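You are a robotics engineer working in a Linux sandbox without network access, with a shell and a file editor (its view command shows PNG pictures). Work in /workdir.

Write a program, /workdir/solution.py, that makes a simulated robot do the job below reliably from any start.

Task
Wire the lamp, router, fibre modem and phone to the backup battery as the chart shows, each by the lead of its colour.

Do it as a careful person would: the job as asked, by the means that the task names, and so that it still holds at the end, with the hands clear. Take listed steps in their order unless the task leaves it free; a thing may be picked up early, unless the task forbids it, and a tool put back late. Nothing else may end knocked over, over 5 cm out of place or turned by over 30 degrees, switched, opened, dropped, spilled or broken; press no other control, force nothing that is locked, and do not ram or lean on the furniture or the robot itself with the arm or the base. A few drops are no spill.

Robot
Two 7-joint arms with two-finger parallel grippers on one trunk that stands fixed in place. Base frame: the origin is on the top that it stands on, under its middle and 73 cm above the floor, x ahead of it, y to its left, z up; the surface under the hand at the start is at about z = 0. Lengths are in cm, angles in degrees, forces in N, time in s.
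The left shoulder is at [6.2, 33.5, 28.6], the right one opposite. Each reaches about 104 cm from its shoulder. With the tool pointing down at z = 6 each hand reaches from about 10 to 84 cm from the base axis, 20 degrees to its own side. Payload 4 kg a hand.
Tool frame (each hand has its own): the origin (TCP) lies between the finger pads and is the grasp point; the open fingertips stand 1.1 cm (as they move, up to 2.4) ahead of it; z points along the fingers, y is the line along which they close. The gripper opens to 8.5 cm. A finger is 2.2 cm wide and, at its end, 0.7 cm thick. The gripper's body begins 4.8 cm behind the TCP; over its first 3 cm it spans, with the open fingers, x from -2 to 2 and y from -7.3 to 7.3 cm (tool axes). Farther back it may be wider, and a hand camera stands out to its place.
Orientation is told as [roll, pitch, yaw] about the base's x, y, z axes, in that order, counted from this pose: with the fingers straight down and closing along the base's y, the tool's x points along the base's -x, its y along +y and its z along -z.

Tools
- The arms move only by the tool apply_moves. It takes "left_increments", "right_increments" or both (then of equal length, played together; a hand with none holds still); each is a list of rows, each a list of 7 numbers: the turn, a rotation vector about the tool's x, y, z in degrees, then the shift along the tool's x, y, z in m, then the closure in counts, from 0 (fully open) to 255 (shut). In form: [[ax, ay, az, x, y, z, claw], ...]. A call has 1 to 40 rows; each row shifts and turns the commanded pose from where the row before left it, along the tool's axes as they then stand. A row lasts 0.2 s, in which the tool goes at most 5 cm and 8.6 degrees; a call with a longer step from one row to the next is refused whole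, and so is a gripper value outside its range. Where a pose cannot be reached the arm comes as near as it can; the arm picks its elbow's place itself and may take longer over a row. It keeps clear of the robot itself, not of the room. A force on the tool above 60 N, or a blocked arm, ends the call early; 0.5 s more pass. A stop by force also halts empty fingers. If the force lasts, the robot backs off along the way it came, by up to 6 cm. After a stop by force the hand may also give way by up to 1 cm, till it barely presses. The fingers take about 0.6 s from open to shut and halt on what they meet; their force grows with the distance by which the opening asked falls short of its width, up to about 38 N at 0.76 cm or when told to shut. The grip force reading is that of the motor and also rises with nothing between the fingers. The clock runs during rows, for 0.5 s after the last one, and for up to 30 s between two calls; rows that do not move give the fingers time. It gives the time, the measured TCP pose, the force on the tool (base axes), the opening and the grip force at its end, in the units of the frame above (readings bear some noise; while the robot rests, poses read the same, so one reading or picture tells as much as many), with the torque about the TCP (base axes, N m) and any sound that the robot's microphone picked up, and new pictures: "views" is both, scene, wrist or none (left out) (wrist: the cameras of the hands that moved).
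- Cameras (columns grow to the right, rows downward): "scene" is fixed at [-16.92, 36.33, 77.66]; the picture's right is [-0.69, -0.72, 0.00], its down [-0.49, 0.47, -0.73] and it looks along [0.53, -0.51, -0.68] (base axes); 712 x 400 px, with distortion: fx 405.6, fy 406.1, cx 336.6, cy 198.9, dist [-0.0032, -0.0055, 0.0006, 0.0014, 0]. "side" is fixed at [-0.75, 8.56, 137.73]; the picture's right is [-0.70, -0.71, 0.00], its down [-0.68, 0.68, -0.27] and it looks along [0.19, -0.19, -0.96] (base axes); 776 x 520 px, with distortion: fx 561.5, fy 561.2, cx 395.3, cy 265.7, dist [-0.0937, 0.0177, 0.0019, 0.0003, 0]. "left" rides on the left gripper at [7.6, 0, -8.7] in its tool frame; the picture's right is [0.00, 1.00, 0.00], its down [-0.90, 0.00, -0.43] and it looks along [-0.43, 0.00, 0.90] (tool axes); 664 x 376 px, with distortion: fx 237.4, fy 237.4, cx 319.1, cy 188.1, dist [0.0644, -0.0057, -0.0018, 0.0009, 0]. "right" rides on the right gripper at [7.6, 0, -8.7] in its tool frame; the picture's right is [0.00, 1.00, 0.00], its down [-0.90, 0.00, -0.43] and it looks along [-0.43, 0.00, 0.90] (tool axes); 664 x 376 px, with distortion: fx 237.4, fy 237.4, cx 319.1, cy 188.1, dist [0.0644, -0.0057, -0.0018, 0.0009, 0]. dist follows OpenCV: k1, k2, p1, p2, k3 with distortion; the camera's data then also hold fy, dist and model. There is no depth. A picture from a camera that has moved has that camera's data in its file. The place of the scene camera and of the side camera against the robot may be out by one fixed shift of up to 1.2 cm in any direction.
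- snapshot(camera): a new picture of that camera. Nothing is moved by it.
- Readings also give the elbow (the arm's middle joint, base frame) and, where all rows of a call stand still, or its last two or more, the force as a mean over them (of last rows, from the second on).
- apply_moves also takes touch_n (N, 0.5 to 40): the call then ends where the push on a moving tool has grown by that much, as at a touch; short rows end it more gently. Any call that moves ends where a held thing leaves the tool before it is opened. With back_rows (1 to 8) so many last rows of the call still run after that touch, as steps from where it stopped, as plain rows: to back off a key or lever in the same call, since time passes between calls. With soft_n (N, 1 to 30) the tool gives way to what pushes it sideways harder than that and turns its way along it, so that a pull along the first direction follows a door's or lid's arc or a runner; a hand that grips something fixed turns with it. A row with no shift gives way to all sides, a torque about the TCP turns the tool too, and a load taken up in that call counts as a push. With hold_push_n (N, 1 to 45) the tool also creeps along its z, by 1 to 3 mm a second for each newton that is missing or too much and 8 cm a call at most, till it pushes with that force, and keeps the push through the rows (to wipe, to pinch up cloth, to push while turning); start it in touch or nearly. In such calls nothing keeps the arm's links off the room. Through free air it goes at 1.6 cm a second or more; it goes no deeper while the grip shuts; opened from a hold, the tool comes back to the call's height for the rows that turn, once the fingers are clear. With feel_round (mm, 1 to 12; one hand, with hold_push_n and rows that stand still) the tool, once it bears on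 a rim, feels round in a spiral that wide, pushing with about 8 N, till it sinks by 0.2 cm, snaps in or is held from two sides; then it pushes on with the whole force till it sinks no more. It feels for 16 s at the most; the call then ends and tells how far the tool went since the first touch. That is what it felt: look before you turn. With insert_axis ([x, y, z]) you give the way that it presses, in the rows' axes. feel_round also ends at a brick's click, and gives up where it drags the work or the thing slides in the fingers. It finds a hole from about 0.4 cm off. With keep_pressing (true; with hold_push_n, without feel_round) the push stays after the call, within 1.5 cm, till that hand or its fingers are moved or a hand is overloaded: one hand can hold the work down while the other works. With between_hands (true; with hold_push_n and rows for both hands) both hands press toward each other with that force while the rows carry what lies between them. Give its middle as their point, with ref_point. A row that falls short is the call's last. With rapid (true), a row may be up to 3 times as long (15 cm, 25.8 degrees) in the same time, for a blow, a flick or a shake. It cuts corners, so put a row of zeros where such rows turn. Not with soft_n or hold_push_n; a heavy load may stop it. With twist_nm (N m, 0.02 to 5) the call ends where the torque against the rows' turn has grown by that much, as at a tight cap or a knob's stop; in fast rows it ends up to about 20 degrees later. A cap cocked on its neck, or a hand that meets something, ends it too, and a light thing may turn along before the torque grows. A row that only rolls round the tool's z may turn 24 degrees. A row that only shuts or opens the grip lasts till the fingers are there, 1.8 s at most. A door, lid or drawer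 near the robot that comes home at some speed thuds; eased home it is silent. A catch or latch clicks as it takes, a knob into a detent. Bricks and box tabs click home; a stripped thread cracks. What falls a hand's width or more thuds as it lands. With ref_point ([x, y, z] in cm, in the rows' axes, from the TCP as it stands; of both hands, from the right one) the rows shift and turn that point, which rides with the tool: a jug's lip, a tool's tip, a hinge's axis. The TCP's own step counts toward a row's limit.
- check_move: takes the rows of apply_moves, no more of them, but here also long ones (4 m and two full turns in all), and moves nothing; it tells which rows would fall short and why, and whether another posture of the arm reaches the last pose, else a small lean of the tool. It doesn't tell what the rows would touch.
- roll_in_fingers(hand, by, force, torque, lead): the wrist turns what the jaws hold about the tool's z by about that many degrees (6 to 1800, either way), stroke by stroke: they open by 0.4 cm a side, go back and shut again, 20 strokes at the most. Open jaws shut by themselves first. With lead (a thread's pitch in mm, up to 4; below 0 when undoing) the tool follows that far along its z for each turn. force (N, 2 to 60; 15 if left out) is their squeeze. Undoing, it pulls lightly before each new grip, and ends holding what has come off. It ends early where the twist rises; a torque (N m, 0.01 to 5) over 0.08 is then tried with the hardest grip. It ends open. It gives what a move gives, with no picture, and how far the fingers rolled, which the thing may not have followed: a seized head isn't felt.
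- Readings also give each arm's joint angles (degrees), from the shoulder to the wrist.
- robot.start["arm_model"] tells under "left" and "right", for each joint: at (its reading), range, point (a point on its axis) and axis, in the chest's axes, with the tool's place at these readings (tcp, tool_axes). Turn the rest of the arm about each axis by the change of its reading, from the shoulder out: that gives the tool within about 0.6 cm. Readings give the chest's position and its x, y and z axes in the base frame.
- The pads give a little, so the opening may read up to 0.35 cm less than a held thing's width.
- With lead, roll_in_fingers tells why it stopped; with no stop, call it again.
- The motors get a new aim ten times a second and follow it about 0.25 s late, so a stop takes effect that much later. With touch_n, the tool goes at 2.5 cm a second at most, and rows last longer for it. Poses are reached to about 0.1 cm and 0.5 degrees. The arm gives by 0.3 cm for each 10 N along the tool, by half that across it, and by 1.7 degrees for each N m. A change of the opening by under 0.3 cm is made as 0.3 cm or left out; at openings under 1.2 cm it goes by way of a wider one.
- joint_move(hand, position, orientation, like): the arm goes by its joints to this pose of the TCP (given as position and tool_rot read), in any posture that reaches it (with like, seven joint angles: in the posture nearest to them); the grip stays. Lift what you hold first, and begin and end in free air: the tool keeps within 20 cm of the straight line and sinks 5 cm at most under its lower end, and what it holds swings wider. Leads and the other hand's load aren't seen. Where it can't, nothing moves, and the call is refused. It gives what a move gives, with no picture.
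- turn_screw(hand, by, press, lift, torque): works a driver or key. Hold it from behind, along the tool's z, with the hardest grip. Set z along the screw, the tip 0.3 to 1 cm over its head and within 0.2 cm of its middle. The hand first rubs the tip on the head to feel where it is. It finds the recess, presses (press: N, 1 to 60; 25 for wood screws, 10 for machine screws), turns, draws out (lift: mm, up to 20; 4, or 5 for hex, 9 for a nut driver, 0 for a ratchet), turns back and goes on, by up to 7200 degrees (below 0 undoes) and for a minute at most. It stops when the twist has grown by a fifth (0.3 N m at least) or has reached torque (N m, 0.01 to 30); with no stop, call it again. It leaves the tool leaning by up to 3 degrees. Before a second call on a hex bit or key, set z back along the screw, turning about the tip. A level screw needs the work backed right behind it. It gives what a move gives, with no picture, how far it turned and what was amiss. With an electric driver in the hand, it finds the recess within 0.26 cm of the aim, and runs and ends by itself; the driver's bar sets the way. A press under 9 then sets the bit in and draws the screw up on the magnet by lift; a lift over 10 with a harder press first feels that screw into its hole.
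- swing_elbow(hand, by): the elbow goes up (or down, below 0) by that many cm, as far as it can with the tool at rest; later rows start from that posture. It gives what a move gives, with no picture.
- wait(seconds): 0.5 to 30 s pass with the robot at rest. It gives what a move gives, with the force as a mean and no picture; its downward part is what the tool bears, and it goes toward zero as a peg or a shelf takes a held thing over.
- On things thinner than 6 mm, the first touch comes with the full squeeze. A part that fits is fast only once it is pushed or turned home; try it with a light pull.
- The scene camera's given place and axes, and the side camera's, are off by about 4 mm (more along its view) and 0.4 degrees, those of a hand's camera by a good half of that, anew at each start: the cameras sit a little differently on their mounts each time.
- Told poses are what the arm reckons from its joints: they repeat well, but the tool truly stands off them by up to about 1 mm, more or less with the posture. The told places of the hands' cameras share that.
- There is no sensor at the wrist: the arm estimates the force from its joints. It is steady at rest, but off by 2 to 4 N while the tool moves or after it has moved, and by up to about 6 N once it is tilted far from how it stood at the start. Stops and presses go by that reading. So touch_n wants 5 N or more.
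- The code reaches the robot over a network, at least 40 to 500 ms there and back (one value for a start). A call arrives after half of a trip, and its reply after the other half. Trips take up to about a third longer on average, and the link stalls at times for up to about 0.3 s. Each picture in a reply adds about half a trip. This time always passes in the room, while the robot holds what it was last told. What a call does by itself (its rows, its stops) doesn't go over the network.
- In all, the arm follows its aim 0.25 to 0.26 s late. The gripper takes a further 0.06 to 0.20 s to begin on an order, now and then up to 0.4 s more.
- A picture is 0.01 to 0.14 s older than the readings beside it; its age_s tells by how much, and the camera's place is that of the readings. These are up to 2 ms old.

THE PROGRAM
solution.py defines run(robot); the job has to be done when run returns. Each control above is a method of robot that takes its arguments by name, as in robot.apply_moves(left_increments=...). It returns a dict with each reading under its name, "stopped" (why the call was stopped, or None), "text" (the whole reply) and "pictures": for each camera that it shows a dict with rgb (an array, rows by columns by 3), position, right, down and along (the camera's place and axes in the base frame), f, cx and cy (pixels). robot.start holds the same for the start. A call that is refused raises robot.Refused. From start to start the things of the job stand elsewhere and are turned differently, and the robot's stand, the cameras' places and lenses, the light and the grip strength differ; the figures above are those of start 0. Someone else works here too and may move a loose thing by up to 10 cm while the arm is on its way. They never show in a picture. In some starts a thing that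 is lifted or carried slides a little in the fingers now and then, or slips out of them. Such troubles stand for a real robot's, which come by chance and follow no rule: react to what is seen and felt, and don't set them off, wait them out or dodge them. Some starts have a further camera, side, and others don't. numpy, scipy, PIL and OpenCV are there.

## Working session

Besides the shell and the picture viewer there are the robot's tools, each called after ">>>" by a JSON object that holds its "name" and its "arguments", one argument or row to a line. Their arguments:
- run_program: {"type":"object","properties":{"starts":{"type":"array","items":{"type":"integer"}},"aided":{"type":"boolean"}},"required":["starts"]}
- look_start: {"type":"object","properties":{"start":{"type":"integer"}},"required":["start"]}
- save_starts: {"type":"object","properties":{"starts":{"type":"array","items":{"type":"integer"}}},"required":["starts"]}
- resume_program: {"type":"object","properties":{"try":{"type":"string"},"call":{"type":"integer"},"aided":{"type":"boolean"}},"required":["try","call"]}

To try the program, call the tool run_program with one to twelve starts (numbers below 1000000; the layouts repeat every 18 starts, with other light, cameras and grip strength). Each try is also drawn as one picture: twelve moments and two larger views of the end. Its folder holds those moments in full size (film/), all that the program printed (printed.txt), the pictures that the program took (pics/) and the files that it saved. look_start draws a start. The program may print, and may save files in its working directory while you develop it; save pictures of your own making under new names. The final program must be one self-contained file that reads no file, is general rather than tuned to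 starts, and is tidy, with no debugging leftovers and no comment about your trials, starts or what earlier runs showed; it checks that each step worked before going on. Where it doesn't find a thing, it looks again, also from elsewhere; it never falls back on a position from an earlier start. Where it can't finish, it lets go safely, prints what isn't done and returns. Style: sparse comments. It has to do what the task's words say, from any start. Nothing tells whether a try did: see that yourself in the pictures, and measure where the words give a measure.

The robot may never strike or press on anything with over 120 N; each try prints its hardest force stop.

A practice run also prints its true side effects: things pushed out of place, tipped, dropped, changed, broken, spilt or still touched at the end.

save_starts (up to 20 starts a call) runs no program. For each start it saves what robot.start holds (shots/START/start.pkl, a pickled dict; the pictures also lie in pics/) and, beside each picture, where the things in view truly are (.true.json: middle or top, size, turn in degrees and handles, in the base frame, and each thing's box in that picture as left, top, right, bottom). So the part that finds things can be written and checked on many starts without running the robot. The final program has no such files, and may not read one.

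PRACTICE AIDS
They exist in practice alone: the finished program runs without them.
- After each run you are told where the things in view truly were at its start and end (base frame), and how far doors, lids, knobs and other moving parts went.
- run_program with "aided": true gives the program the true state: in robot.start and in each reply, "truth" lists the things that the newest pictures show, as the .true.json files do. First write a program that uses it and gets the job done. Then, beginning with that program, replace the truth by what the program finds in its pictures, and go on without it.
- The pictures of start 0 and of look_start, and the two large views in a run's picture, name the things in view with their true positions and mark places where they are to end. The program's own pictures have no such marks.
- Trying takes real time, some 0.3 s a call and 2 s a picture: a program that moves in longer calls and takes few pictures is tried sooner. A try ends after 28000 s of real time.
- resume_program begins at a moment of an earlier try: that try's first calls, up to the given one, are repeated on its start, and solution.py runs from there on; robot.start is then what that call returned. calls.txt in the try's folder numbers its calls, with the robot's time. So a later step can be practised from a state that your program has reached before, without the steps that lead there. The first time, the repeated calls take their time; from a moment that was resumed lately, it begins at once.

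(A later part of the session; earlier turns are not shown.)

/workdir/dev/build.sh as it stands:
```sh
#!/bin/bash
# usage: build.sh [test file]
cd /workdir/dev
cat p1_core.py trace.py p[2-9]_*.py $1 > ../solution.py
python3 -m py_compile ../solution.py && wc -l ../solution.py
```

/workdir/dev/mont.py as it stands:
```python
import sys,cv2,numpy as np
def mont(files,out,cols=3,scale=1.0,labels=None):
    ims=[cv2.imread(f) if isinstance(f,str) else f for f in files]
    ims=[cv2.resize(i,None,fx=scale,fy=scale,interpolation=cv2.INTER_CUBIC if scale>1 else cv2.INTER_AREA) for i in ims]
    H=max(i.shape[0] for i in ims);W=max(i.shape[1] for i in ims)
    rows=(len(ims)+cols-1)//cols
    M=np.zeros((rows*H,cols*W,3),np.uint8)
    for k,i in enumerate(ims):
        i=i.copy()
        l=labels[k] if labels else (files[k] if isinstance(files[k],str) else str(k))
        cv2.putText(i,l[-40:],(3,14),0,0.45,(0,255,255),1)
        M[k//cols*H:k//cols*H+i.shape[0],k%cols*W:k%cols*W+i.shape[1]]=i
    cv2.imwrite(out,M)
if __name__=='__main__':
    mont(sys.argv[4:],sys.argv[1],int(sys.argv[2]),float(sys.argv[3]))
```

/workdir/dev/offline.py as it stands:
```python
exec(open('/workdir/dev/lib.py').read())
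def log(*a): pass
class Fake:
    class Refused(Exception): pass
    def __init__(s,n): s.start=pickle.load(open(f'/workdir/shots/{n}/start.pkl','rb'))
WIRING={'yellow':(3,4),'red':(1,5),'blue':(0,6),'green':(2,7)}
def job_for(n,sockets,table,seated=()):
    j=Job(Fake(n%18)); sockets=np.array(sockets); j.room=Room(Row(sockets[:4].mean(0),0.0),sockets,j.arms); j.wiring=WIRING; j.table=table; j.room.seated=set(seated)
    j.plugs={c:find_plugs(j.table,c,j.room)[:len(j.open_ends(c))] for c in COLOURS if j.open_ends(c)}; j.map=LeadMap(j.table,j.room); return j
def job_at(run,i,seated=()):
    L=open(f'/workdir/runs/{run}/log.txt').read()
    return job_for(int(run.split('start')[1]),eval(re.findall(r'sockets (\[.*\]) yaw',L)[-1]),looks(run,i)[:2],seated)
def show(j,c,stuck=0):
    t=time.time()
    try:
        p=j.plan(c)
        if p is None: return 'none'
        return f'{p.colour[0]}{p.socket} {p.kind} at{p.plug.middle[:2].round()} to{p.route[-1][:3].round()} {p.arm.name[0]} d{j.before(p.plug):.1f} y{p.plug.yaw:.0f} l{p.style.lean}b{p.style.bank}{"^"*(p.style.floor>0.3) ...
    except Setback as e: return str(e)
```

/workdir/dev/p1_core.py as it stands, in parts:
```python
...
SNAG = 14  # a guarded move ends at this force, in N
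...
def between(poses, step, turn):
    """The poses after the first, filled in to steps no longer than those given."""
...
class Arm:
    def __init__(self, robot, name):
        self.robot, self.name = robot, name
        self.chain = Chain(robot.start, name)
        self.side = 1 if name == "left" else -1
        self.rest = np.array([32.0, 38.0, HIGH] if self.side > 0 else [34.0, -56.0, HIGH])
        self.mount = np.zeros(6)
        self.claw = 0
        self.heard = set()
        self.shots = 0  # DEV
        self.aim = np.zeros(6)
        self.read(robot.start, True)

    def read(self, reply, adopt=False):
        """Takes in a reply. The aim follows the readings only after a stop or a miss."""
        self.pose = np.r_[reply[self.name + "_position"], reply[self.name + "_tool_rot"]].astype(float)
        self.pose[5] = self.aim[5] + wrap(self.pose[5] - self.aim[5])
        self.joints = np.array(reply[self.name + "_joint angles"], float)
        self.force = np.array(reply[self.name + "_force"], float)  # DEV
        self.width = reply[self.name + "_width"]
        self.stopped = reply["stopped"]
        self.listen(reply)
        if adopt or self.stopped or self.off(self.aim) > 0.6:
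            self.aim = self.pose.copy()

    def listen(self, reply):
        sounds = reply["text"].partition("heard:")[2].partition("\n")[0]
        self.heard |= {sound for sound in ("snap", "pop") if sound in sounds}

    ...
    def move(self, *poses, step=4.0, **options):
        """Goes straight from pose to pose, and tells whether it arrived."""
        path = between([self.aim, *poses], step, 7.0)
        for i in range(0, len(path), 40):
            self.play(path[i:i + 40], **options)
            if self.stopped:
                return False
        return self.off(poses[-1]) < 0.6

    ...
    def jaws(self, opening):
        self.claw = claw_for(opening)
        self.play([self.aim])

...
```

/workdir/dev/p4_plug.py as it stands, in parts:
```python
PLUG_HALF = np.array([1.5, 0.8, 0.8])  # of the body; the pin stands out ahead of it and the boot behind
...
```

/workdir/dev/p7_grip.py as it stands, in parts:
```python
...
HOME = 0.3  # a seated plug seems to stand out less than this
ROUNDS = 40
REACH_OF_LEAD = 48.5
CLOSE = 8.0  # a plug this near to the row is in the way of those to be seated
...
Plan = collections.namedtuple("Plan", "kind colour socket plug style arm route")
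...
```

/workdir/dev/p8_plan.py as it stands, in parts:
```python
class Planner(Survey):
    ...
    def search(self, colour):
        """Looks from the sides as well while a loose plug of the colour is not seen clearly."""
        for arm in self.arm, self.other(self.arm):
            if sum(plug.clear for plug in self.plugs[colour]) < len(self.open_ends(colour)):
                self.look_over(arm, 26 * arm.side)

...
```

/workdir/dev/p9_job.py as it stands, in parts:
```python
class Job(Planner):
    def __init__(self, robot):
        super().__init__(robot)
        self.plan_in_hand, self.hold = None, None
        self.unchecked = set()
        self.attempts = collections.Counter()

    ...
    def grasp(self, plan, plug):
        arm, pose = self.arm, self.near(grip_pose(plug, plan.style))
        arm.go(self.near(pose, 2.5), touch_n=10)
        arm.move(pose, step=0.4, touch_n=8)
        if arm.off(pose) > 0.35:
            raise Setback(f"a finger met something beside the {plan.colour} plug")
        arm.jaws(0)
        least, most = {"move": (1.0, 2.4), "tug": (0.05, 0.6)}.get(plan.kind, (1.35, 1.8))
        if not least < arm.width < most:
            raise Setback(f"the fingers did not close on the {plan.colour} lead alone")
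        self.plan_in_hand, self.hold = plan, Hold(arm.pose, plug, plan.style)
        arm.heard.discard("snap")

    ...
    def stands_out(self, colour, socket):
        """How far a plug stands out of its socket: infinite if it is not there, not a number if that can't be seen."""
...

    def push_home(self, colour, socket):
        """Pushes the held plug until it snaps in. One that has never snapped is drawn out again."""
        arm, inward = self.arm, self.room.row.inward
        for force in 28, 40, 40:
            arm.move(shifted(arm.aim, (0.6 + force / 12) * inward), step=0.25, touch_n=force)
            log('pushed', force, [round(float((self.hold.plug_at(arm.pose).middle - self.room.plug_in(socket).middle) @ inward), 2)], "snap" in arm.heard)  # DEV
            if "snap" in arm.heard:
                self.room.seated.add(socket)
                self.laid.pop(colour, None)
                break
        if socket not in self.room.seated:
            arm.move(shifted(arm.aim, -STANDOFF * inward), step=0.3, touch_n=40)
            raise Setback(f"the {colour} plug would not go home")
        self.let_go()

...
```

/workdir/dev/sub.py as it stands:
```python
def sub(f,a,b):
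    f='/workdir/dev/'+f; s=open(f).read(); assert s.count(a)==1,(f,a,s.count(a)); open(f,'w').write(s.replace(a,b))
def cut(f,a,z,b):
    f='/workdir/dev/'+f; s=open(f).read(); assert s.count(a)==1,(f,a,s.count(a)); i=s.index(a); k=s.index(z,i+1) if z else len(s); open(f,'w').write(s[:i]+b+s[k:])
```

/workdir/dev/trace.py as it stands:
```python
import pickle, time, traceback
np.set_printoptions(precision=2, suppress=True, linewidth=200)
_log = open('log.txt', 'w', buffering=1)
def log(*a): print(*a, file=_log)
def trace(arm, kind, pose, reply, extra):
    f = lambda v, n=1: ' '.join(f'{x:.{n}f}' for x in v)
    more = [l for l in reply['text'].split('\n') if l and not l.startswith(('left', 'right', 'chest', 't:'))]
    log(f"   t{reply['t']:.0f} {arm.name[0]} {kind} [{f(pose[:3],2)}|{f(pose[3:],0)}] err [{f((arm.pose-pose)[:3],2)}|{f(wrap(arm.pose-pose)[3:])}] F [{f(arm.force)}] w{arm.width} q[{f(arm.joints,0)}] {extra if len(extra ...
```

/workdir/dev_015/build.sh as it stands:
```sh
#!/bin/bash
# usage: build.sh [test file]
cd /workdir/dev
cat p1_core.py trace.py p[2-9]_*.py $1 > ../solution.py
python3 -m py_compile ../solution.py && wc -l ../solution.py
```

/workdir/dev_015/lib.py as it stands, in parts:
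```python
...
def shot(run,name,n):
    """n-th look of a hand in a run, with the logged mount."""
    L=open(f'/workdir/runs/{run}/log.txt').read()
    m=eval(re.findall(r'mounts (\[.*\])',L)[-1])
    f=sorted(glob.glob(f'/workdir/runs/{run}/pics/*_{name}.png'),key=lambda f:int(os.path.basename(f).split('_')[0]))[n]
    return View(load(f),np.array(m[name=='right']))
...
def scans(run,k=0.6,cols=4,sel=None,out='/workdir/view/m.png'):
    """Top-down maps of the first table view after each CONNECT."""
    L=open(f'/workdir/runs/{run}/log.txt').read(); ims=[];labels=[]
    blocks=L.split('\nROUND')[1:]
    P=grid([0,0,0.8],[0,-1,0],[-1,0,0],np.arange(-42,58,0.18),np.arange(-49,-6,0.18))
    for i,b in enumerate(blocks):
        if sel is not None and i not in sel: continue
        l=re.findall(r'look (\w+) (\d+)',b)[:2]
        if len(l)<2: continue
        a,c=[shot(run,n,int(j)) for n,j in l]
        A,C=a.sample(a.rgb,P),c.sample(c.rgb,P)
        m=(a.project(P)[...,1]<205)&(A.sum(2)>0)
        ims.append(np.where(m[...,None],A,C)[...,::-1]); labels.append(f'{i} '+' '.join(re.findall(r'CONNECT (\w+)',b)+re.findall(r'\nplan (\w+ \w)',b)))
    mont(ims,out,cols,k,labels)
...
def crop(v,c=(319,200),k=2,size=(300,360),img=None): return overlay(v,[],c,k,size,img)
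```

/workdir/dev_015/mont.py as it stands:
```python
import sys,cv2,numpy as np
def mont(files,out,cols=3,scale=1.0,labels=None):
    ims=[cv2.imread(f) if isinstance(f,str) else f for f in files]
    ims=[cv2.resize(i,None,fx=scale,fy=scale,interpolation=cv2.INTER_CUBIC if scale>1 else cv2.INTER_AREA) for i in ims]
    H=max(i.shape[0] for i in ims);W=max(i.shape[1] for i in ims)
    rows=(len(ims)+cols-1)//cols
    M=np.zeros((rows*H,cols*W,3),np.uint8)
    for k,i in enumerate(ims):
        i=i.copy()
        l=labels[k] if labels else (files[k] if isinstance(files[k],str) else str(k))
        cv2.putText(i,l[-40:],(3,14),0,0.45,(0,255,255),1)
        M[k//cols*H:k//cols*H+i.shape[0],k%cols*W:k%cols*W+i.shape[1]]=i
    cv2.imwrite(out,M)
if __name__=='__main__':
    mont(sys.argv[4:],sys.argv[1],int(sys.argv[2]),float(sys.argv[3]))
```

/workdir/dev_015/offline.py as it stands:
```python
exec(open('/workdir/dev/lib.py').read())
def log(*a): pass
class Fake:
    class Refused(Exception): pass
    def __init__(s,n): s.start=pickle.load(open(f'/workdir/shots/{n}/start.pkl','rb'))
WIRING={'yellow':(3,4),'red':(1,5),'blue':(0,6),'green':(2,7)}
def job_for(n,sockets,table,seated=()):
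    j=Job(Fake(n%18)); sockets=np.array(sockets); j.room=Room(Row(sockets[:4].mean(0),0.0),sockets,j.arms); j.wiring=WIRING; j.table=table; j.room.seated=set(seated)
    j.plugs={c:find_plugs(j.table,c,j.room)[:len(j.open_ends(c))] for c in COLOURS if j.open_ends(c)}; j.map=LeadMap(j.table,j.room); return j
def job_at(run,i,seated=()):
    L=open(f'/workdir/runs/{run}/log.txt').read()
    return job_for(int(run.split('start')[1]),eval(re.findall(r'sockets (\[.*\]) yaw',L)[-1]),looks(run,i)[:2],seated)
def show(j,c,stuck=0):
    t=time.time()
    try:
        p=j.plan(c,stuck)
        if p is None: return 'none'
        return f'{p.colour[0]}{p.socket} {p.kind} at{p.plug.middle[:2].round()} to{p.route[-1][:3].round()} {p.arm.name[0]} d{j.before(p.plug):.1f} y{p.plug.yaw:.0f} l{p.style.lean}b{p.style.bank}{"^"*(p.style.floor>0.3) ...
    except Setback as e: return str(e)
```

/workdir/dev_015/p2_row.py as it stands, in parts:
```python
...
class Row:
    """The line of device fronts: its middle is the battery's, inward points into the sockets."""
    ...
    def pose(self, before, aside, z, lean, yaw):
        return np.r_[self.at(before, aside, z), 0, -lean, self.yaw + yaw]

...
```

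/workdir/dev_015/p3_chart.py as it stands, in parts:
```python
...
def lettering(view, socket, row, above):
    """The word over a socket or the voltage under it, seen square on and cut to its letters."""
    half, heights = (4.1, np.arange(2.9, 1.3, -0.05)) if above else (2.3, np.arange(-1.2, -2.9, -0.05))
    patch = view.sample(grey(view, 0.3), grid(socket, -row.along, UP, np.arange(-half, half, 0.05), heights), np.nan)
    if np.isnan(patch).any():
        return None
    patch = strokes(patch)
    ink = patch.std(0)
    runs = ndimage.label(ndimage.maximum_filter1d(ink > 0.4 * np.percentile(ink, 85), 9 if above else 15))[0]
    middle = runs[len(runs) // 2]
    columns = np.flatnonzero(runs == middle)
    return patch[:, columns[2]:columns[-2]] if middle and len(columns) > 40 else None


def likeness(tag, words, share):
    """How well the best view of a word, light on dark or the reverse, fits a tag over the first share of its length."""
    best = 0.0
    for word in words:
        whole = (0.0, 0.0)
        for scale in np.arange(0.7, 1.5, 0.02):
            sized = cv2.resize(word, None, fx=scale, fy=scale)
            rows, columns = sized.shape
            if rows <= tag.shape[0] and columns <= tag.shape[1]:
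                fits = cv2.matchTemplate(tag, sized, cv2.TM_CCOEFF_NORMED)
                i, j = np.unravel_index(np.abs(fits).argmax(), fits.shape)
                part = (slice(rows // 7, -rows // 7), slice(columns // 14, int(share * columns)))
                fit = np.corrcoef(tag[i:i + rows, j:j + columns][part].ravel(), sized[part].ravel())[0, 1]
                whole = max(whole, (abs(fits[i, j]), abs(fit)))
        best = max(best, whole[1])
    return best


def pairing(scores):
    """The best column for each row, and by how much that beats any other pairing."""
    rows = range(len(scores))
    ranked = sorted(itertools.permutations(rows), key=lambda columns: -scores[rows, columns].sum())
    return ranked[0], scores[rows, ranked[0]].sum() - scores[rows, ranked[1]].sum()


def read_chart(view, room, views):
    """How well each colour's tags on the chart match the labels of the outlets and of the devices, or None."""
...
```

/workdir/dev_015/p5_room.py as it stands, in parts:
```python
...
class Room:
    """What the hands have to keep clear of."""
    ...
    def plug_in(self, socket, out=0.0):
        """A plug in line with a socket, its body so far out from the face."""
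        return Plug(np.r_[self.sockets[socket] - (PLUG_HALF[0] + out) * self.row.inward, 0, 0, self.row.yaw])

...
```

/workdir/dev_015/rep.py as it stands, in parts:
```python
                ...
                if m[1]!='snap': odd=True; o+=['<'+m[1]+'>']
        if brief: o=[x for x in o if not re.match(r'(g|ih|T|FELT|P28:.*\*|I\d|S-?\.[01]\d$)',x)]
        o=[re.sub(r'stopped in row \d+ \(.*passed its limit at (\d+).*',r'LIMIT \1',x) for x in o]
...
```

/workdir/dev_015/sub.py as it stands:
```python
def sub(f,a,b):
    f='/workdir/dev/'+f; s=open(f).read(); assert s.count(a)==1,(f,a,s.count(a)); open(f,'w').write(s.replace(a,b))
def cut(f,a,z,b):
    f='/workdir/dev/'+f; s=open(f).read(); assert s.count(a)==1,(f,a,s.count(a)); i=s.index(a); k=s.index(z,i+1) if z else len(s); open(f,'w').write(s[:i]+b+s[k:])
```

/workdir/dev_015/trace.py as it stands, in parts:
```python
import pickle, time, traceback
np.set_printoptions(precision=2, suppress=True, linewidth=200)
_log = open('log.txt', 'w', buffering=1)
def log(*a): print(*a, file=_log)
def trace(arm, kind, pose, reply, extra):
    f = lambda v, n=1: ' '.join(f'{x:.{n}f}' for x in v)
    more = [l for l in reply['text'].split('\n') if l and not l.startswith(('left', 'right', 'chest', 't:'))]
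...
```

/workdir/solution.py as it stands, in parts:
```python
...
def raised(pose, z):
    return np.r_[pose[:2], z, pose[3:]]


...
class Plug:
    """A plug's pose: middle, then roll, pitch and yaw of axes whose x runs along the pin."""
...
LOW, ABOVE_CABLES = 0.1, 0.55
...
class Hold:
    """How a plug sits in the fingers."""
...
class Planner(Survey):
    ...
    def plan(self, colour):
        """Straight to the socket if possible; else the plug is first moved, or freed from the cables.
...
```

View /workdir/view/m.png

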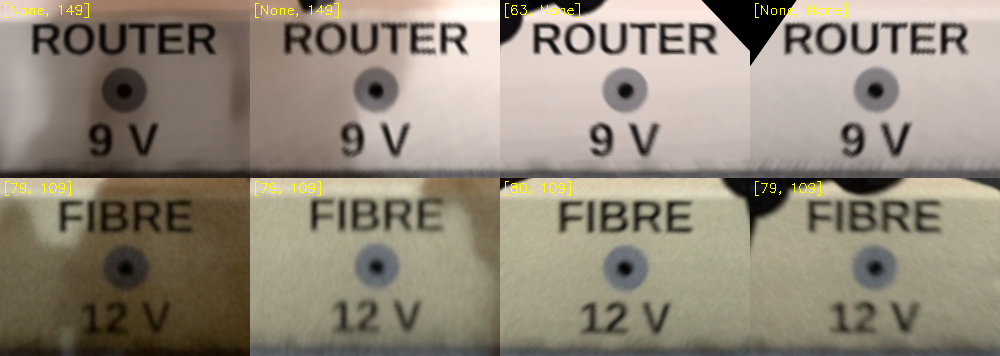

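```bash
cd /workdir; python3 - <<'E'
exec(open('/workdir/dev/sub.py').read())
cut('p3_chart.py','    ink = patch.std(0)','def likeness','''    inked = patch.std(0) > 0.4 * np.percentile(patch.std(0), 85)
    runs = ndimage.label(ndimage.maximum_filter1d(inked, spacing))[0]
    columns = np.flatnonzero(inked & (runs == runs[len(runs) // 2]))
    return patch[:, max(columns[0] - spacing // 4, 0):columns[-1] + spacing // 4] if len(columns) > 20 else None


''')
sub('p3_chart.py','''    half, heights = (4.1, np.arange(2.9, 1.3, -0.05)) if above else (2.3, np.arange(-1.2, -2.9, -0.05))
''','''    half, heights, spacing = (4.1, np.arange(2.9, 1.3, -0.05), 11) if above else (2.3, np.arange(-1.2, -2.9, -0.05), 23)
''')
sub('p1_core.py','''        self.heard = set()
''','''        self.heard = set()
        self.wary = False  # a cable may hang on the fingers until the hand has been up high
''')
sub('p1_core.py','''        self.listen(reply)
        if adopt or''','''        self.wary &= bool(self.stopped) or self.pose[2] < 25
        self.listen(reply)
        if adopt or''')
sub('p1_core.py','''        path = between([self.aim, *poses], step, 7.0)
''','''        path = between([self.aim, *poses], step, 7.0)
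        if self.wary:
            options.setdefault("touch_n", SNAG)
''')
sub('p9_job.py','''        self.hold = None
        arm.jaws(2.0''','''        self.hold, arm.wary = None, True
        arm.jaws(2.0''')
E
cat > /tmp/t5.py <<'E'
exec(open('/workdir/dev/offline.py').read())
from multiprocessing import Pool
def f(run):
    L=open(f'/workdir/runs/{run}/log.txt').read(); pre=L[:L.index('\nchart')]
    S=np.array(eval(re.findall(r'sockets (\[.*\]) yaw',pre)[-1])); j=Job(Fake(0)); room=Room(Row(S[:4].mean(0),0.0),S,j.arms)
    V=[shot(run,n,int(k)) for n,k in re.findall(r'look (\w+) (\d+)',pre)]
    o,d=read_chart(V[-1],room,[v for v in V if v.position[2]<33])
    return f"{run[4:].replace('start','s')} {o[range(4),[3,1,0,2]].min():.2f} {pairing(o)[1]:.2f} {d[range(4),range(4)].min():.2f} {pairing(d)[1]:.2f}"
with Pool(2) as p: print(' | '.join(p.map(f,['012_start13']+[f.split('/')[-2] for f in sorted(glob.glob('/workdir/runs/01[56]_*/log.txt'))])))
E
OMP_NUM_THREADS=1 python3 /tmp/t5.py
cat > /tmp/t6.py <<'E'
exec(open('/workdir/dev/lib.py').read())
ims=[];lab=[]
for f in sorted(glob.glob('/workdir/runs/016_*/log.txt')):
    run=f.split('/')[-2]
    for i,b in enumerate(open(f).read().split('\nROUND')[1:]):
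        m=re.search(r'SETBACK the fingers did not close',b)
        if m and 'plan direct' in b:
            w=re.findall(r' w(\S+) ',b[:m.start()])[-1]; n,j=re.findall(r'look (\w+) (\d+)',b[:m.start()])[-1]
            ims.append(crop(shot(run,n,int(j)),(319,165),2,(220,260))); lab.append(f'{run[9:]} {i} w{w}')
mont(ims,'/workdir/view/m.png',4,1,lab)
E
python3 /tmp/t6.py
```

```text
s13 0.96 0.23 1.73 1.37 | s0 0.97 0.21 1.69 1.13 | s13 0.95 0.22 1.73 1.13 | s19 0.95 0.18 1.74 1.18 | s23 0.94 0.24 1.83 1.45 | s26 0.94 0.23 1.82 1.23 | s28 0.97 0.26 1.77 1.37 | s29 0.94 0.23 1.69 1.27 | s30 0.95 0.22 1.74 1.35 | s32 0.93 0.21 1.80 1.13 | s33 0.96 0.19 1.71 1.38 | s34 0.97 0.22 1.75 1.46 | s35 0.95 0.24 1.85 1.37 | s36 0.95 0.22 1.70 1.12 | s37 0.96 0.27 1.85 1.33 | s38 0.96 0.23 1.85 1.40 | s39 0.96 0.25 1.81 1.54 | s40 0.96 0.26 1.78 1.22 | s41 0.93 0.23 1.77 1.44 | s42 0.97 0.22 1.73 1.38 | s43 0.95 0.22 1.68 1.28 | s44 0.97 0.25 1.79 1.34 | s45 0.96 0.20 1.78 1.41 | s46 0.97 0.21 1.71 1.38 | s47 0.97 0.21 1.72 1.49
```

View /workdir/view/m.png

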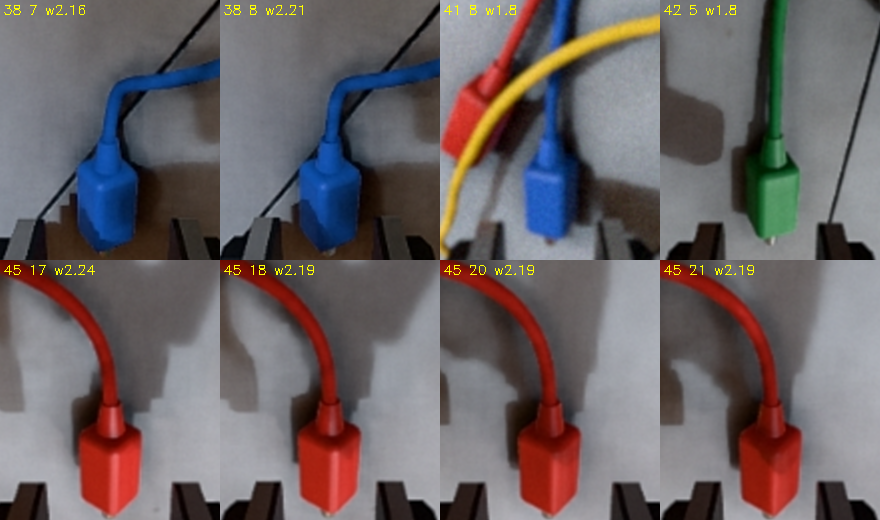

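```bash
cd /workdir; python3 - <<'E'
exec(open('/workdir/dev/sub.py').read())
sub('p9_job.py','''.get(plan.kind, (1.35, 1.8))''','''.get(plan.kind, (1.35, 2.4 if plan.style.floor == LOW else 1.8))''')
sub('p9_job.py','''        self.plan_in_hand, self.hold = plan, Hold(arm.pose, plug, plan.style)
''','''        plug = Plug(raised(plug.pose, max(plug.middle[2], arm.width / 2 - 0.05)))  # it may stand on an edge
        self.plan_in_hand, self.hold = plan, Hold(arm.pose, plug, plan.style)
''')
E
bash dev/build.sh; sed -n '/def inspect/,/def shake_off/p' solution.py
```

```text
1595 ../solution.py
    def inspect(self, socket):
        """Looks whether a socket has its plug, and presses one home that stands out."""
        colour = next(colour for colour, sockets in self.wiring.items() if socket in sockets)
        log('INSPECT', colour, socket)  # DEV
        home = self.room.plug_in(socket)
        for arm, style in itertools.product((self.arm, self.other(self.arm)), UPRIGHT[1::2]):
            pose = grip_pose(home, style)
            path = [self.outward(drawn_back(pose, 6), 6.5), pose]
            if arm.ease(path) > 0.15:
                break
        self.bring(arm, path, 3.0)
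        out = self.stands_out(colour, socket)
        if out == np.inf:
            self.room.seated.discard(socket)
        elif out > HOME or socket not in self.room.seated:
            if socket in self.room.seated:
                self.unchecked.discard(socket)
            plug = self.room.plug_in(socket, np.nan_to_num(out))
            self.grasp(Plan("press", colour, socket, Plug(raised(plug.pose, PLUG_HALF[2])), style, arm, []), plug)
            self.push_home(colour, socket)
        self.unchecked.discard(socket)

    def shake_off(self):
```

```bash
cd /workdir; python3 dev/resume.py 016_start36 11 02347 | cut -c1-200; tail -3 dev/t_resume.py | cut -c1-100
```

```text
1613 ../solution.py
call 320 t ('755', 'l')
319 755.2 s apply_moves
320 755.3 s snapshot
321 756.5 s apply_moves

    for k, v in {'arm_model': {'left': {'at': [18.19, 36.33, -23.53, 58.25, 13.69, 87.8, 141.95], 'r
        robot.start.setdefault(k, v)
    _run(robot)
```

>>> {"name": "resume_program", "arguments": {
  "try": "016_start36",
  "call": 319
}}

```text
start 36: the program ran to its end; ended at 1198 s after 181 calls; force stops 0; side effects: none; picture: runs/017_start36/film.png
truly, at the start (base frame, cm): yellow lead middle [24.5, -41.9, 0.4]; yellow plug middle [30.6, -25.7, 0.8], turned -118.0 degrees; yellow plug middle [34.7, -29.6, 0.8], turned -106.0 degrees; red lead middle [29.3, 6.4, 0.3]; red plug middle [27.3, -10.1, 0.8], turned 94.0 degrees; red plug middle [32.5, -10.0, 0.8], turned 84.0 degrees; blue lead middle [35.7, 12.7, 0.3]; blue plug middle [31.0, -2.9, 0.8], turned -147.0 degrees; blue plug middle [36.1, -3.9, 0.8], turned 68.0 degrees; green lead middle [24.2, -33.9, 0.3]; green plug middle [14.6, -20.1, 0.8], turned 146.0 degrees; green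 plug middle [19.3, -18.0, 0.8], turned 171.0 degrees
truly, at the end (base frame, cm): yellow lead middle [29.3, 1.8, 1.5]; yellow plug middle [40.0, 24.5, 3.5], turned 43.0 degrees; yellow plug middle [39.7, -20.1, 3.4], turned -9.0 degrees; red lead middle [26.0, 1.0, 2.1]; red plug middle [40.0, -10.0, 3.5], turned -90.0 degrees; red plug middle [40.0, 9.0, 3.5], turned -30.0 degrees; blue lead middle [31.0, -13.3, 3.3]; blue plug middle [39.8, -33.4, 3.4], turned 121.0 degrees; blue plug middle [40.0, -5.0, 3.5], turned 108.0 degrees; green lead middle [36.4, -27.8, 2.0]; green plug middle [40.0, -15.0, 3.5], turned -153.0 degrees; green plug middle [40.0, -48.5, 3.5], turned 97.0 degrees
All four leads are plugged in.
```

```bash
cd /workdir; bash dev/build.sh; python3 dev/rep.py 017 | grep -v '^$' | cut -c1-260
```

```text
1595 ../solution.py
== start 36 L 0 [] t 1198 All four leads are plugged in.
0 B6 direct R (31,-3,-94) l8^ g.09,-.03 ih-.41,-.11,-.15 T-1.56 FELT-.47,-.13,-.05 P28:-.12 P40:-.02* S-.05f0.65
1 R5 tug L (27,-12,27) l0T
2 R5 direct L (29,-23,77) l11 g-.01,.05 ih-.03,-.07,-.01 T-.68 P28:.04* S.01
3 R1 tug L (33,-32,-37) l-15T !! SNAG row 17
4 R1 tug L (30,-26,-68) l0
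5 R1 direct L (30,-20,30) l11^ g.01,-.01 ih-.06,.03,-.01 T-.77 FELT-.50,.01,.01 P28:.04* S-.03 I4 S.17 I5 S.03 I0 S.09 I1 S.05 I2 S.05 I3 S.19 I6 S.15 I7 S-.09
```

```bash
cd /workdir; cat > /tmp/t7.py <<'E'
exec(open('/workdir/dev/lib.py').read())
run=sys.argv[1]; L=open(f'/workdir/runs/{run}/log.txt').read()
b=L.split('\nROUND')[-1]
ims=[];lab=[]
for m in re.finditer(r'INSPECT (\w+) (\d).*?look (\w+) (\d+).*?seated \[(.*?)\]',b,re.S):
    if m[2] in sys.argv[2]:
        ims.append(shot(run,m[3],int(m[4])).rgb[:300,60:580,::-1].copy()); lab.append(f'{m[2]} {m[5]}')
mont(ims,'/workdir/view/m.png',2,1.15,lab)
E
python3 /tmp/t7.py 017_start36 1346
```

```text
Traceback (most recent call last):
  File "/tmp/t7.py", line 7, in <module>
    ims.append(shot(run,m[3],int(m[4])).rgb[:300,60:580,::-1].copy()); lab.append(f'{m[2]} {m[5]}')
               ~~~~^^^^^^^^^^^^^^^^^^^^
  File "<string>", line 30, in shot
IndexError: list index out of range
```

View /workdir/view/m.png

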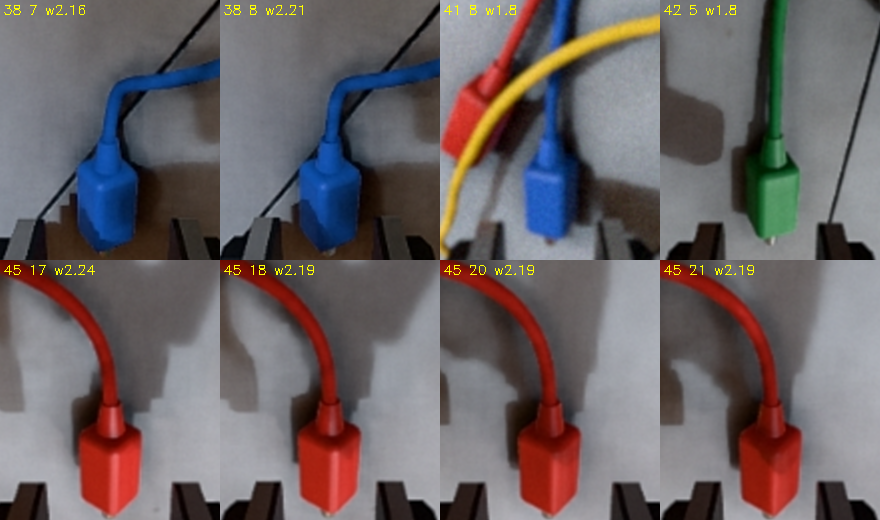

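```bash
cd /workdir; ls runs/017_start36/pics/*.png | sed 's/.*_//' | sort | uniq -c; grep -o "look [a-z]* [0-9]*" runs/017_start36/log.txt | awk '{a[$2]=$3} END{for(k in a) print k,a[k]}'; sed -i 's/int(m\[4\]))/int(m[4])-int(sys.argv[3]))/' /tmp/t7.py; python3 /tmp/t7.py 017_start36 1346 1
```

```text
     31 left.png
     10 right.png
left 31
right 10
failed 
```

View /workdir/view/m.png

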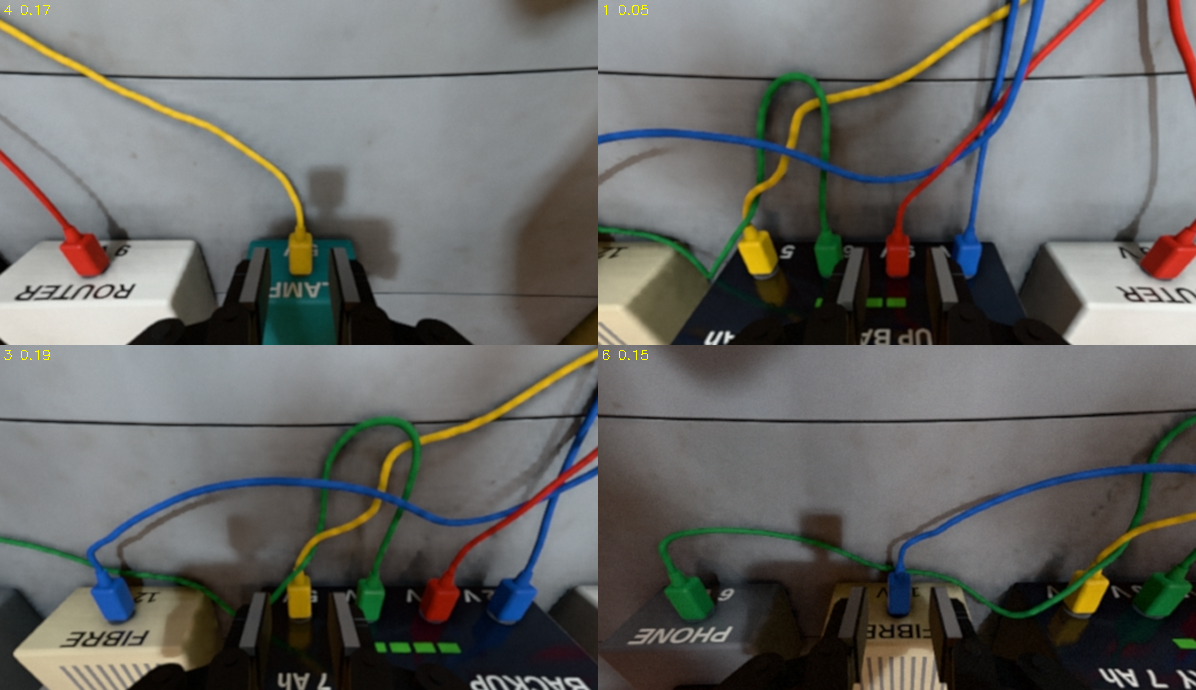

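```bash
cd /workdir; python3 - <<'E'
exec(open('/workdir/dev/sub.py').read())
sub('p9_job.py','def push_home(self, colour, socket):','def push_home(self, colour, socket, forces=PUSHES):')
sub('p9_job.py','for force in 28, 40, 40:','for force in forces:')
sub('p7_grip.py','ROUNDS = 40\n','PUSHES = (28, 40, 40)\nROUNDS = 40\n')
sub('p9_job.py','"""Looks whether a socket has its plug, and presses one home that stands out."""','"""Looks whether a socket has its plug, and presses it again, as a pull on its cable may have drawn it out a little."""')
cut('p9_job.py','        out = self.stands_out(colour, socket)\n        if out == np.inf','    def shake_off','''        out = self.stands_out(colour, socket)
        if out == np.inf:
            self.room.seated.discard(socket)
        else:
            fast = socket in self.room.seated and not out > HOME
            if socket in self.room.seated:
                self.unchecked.discard(socket)
            plug = self.room.plug_in(socket, np.fmax(out, 0))
            self.grasp(Plan("press", colour, socket, Plug(raised(plug.pose, PLUG_HALF[2])), style, arm, []), plug)
            self.push_home(colour, socket, PUSHES[:1] if fast else PUSHES)
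        self.unchecked.discard(socket)

''')
E
bash dev/build.sh; python3 - <<'E'
s=open('/workdir/dev/rep.py').read()
s=s.replace(r"""r'(g|ih|T|FELT|P28:.*\*|I\d|S-?\.[01]\d$)'""",r"""r'(g|ih|T|FELT|P28:.*\*|I\d|S-?\.[012]\d$|S$|P28:-?\.[012]\d$)'""")
open('/workdir/dev/rep.py','w').write(s)
E
```

```text
1597 ../solution.py
```

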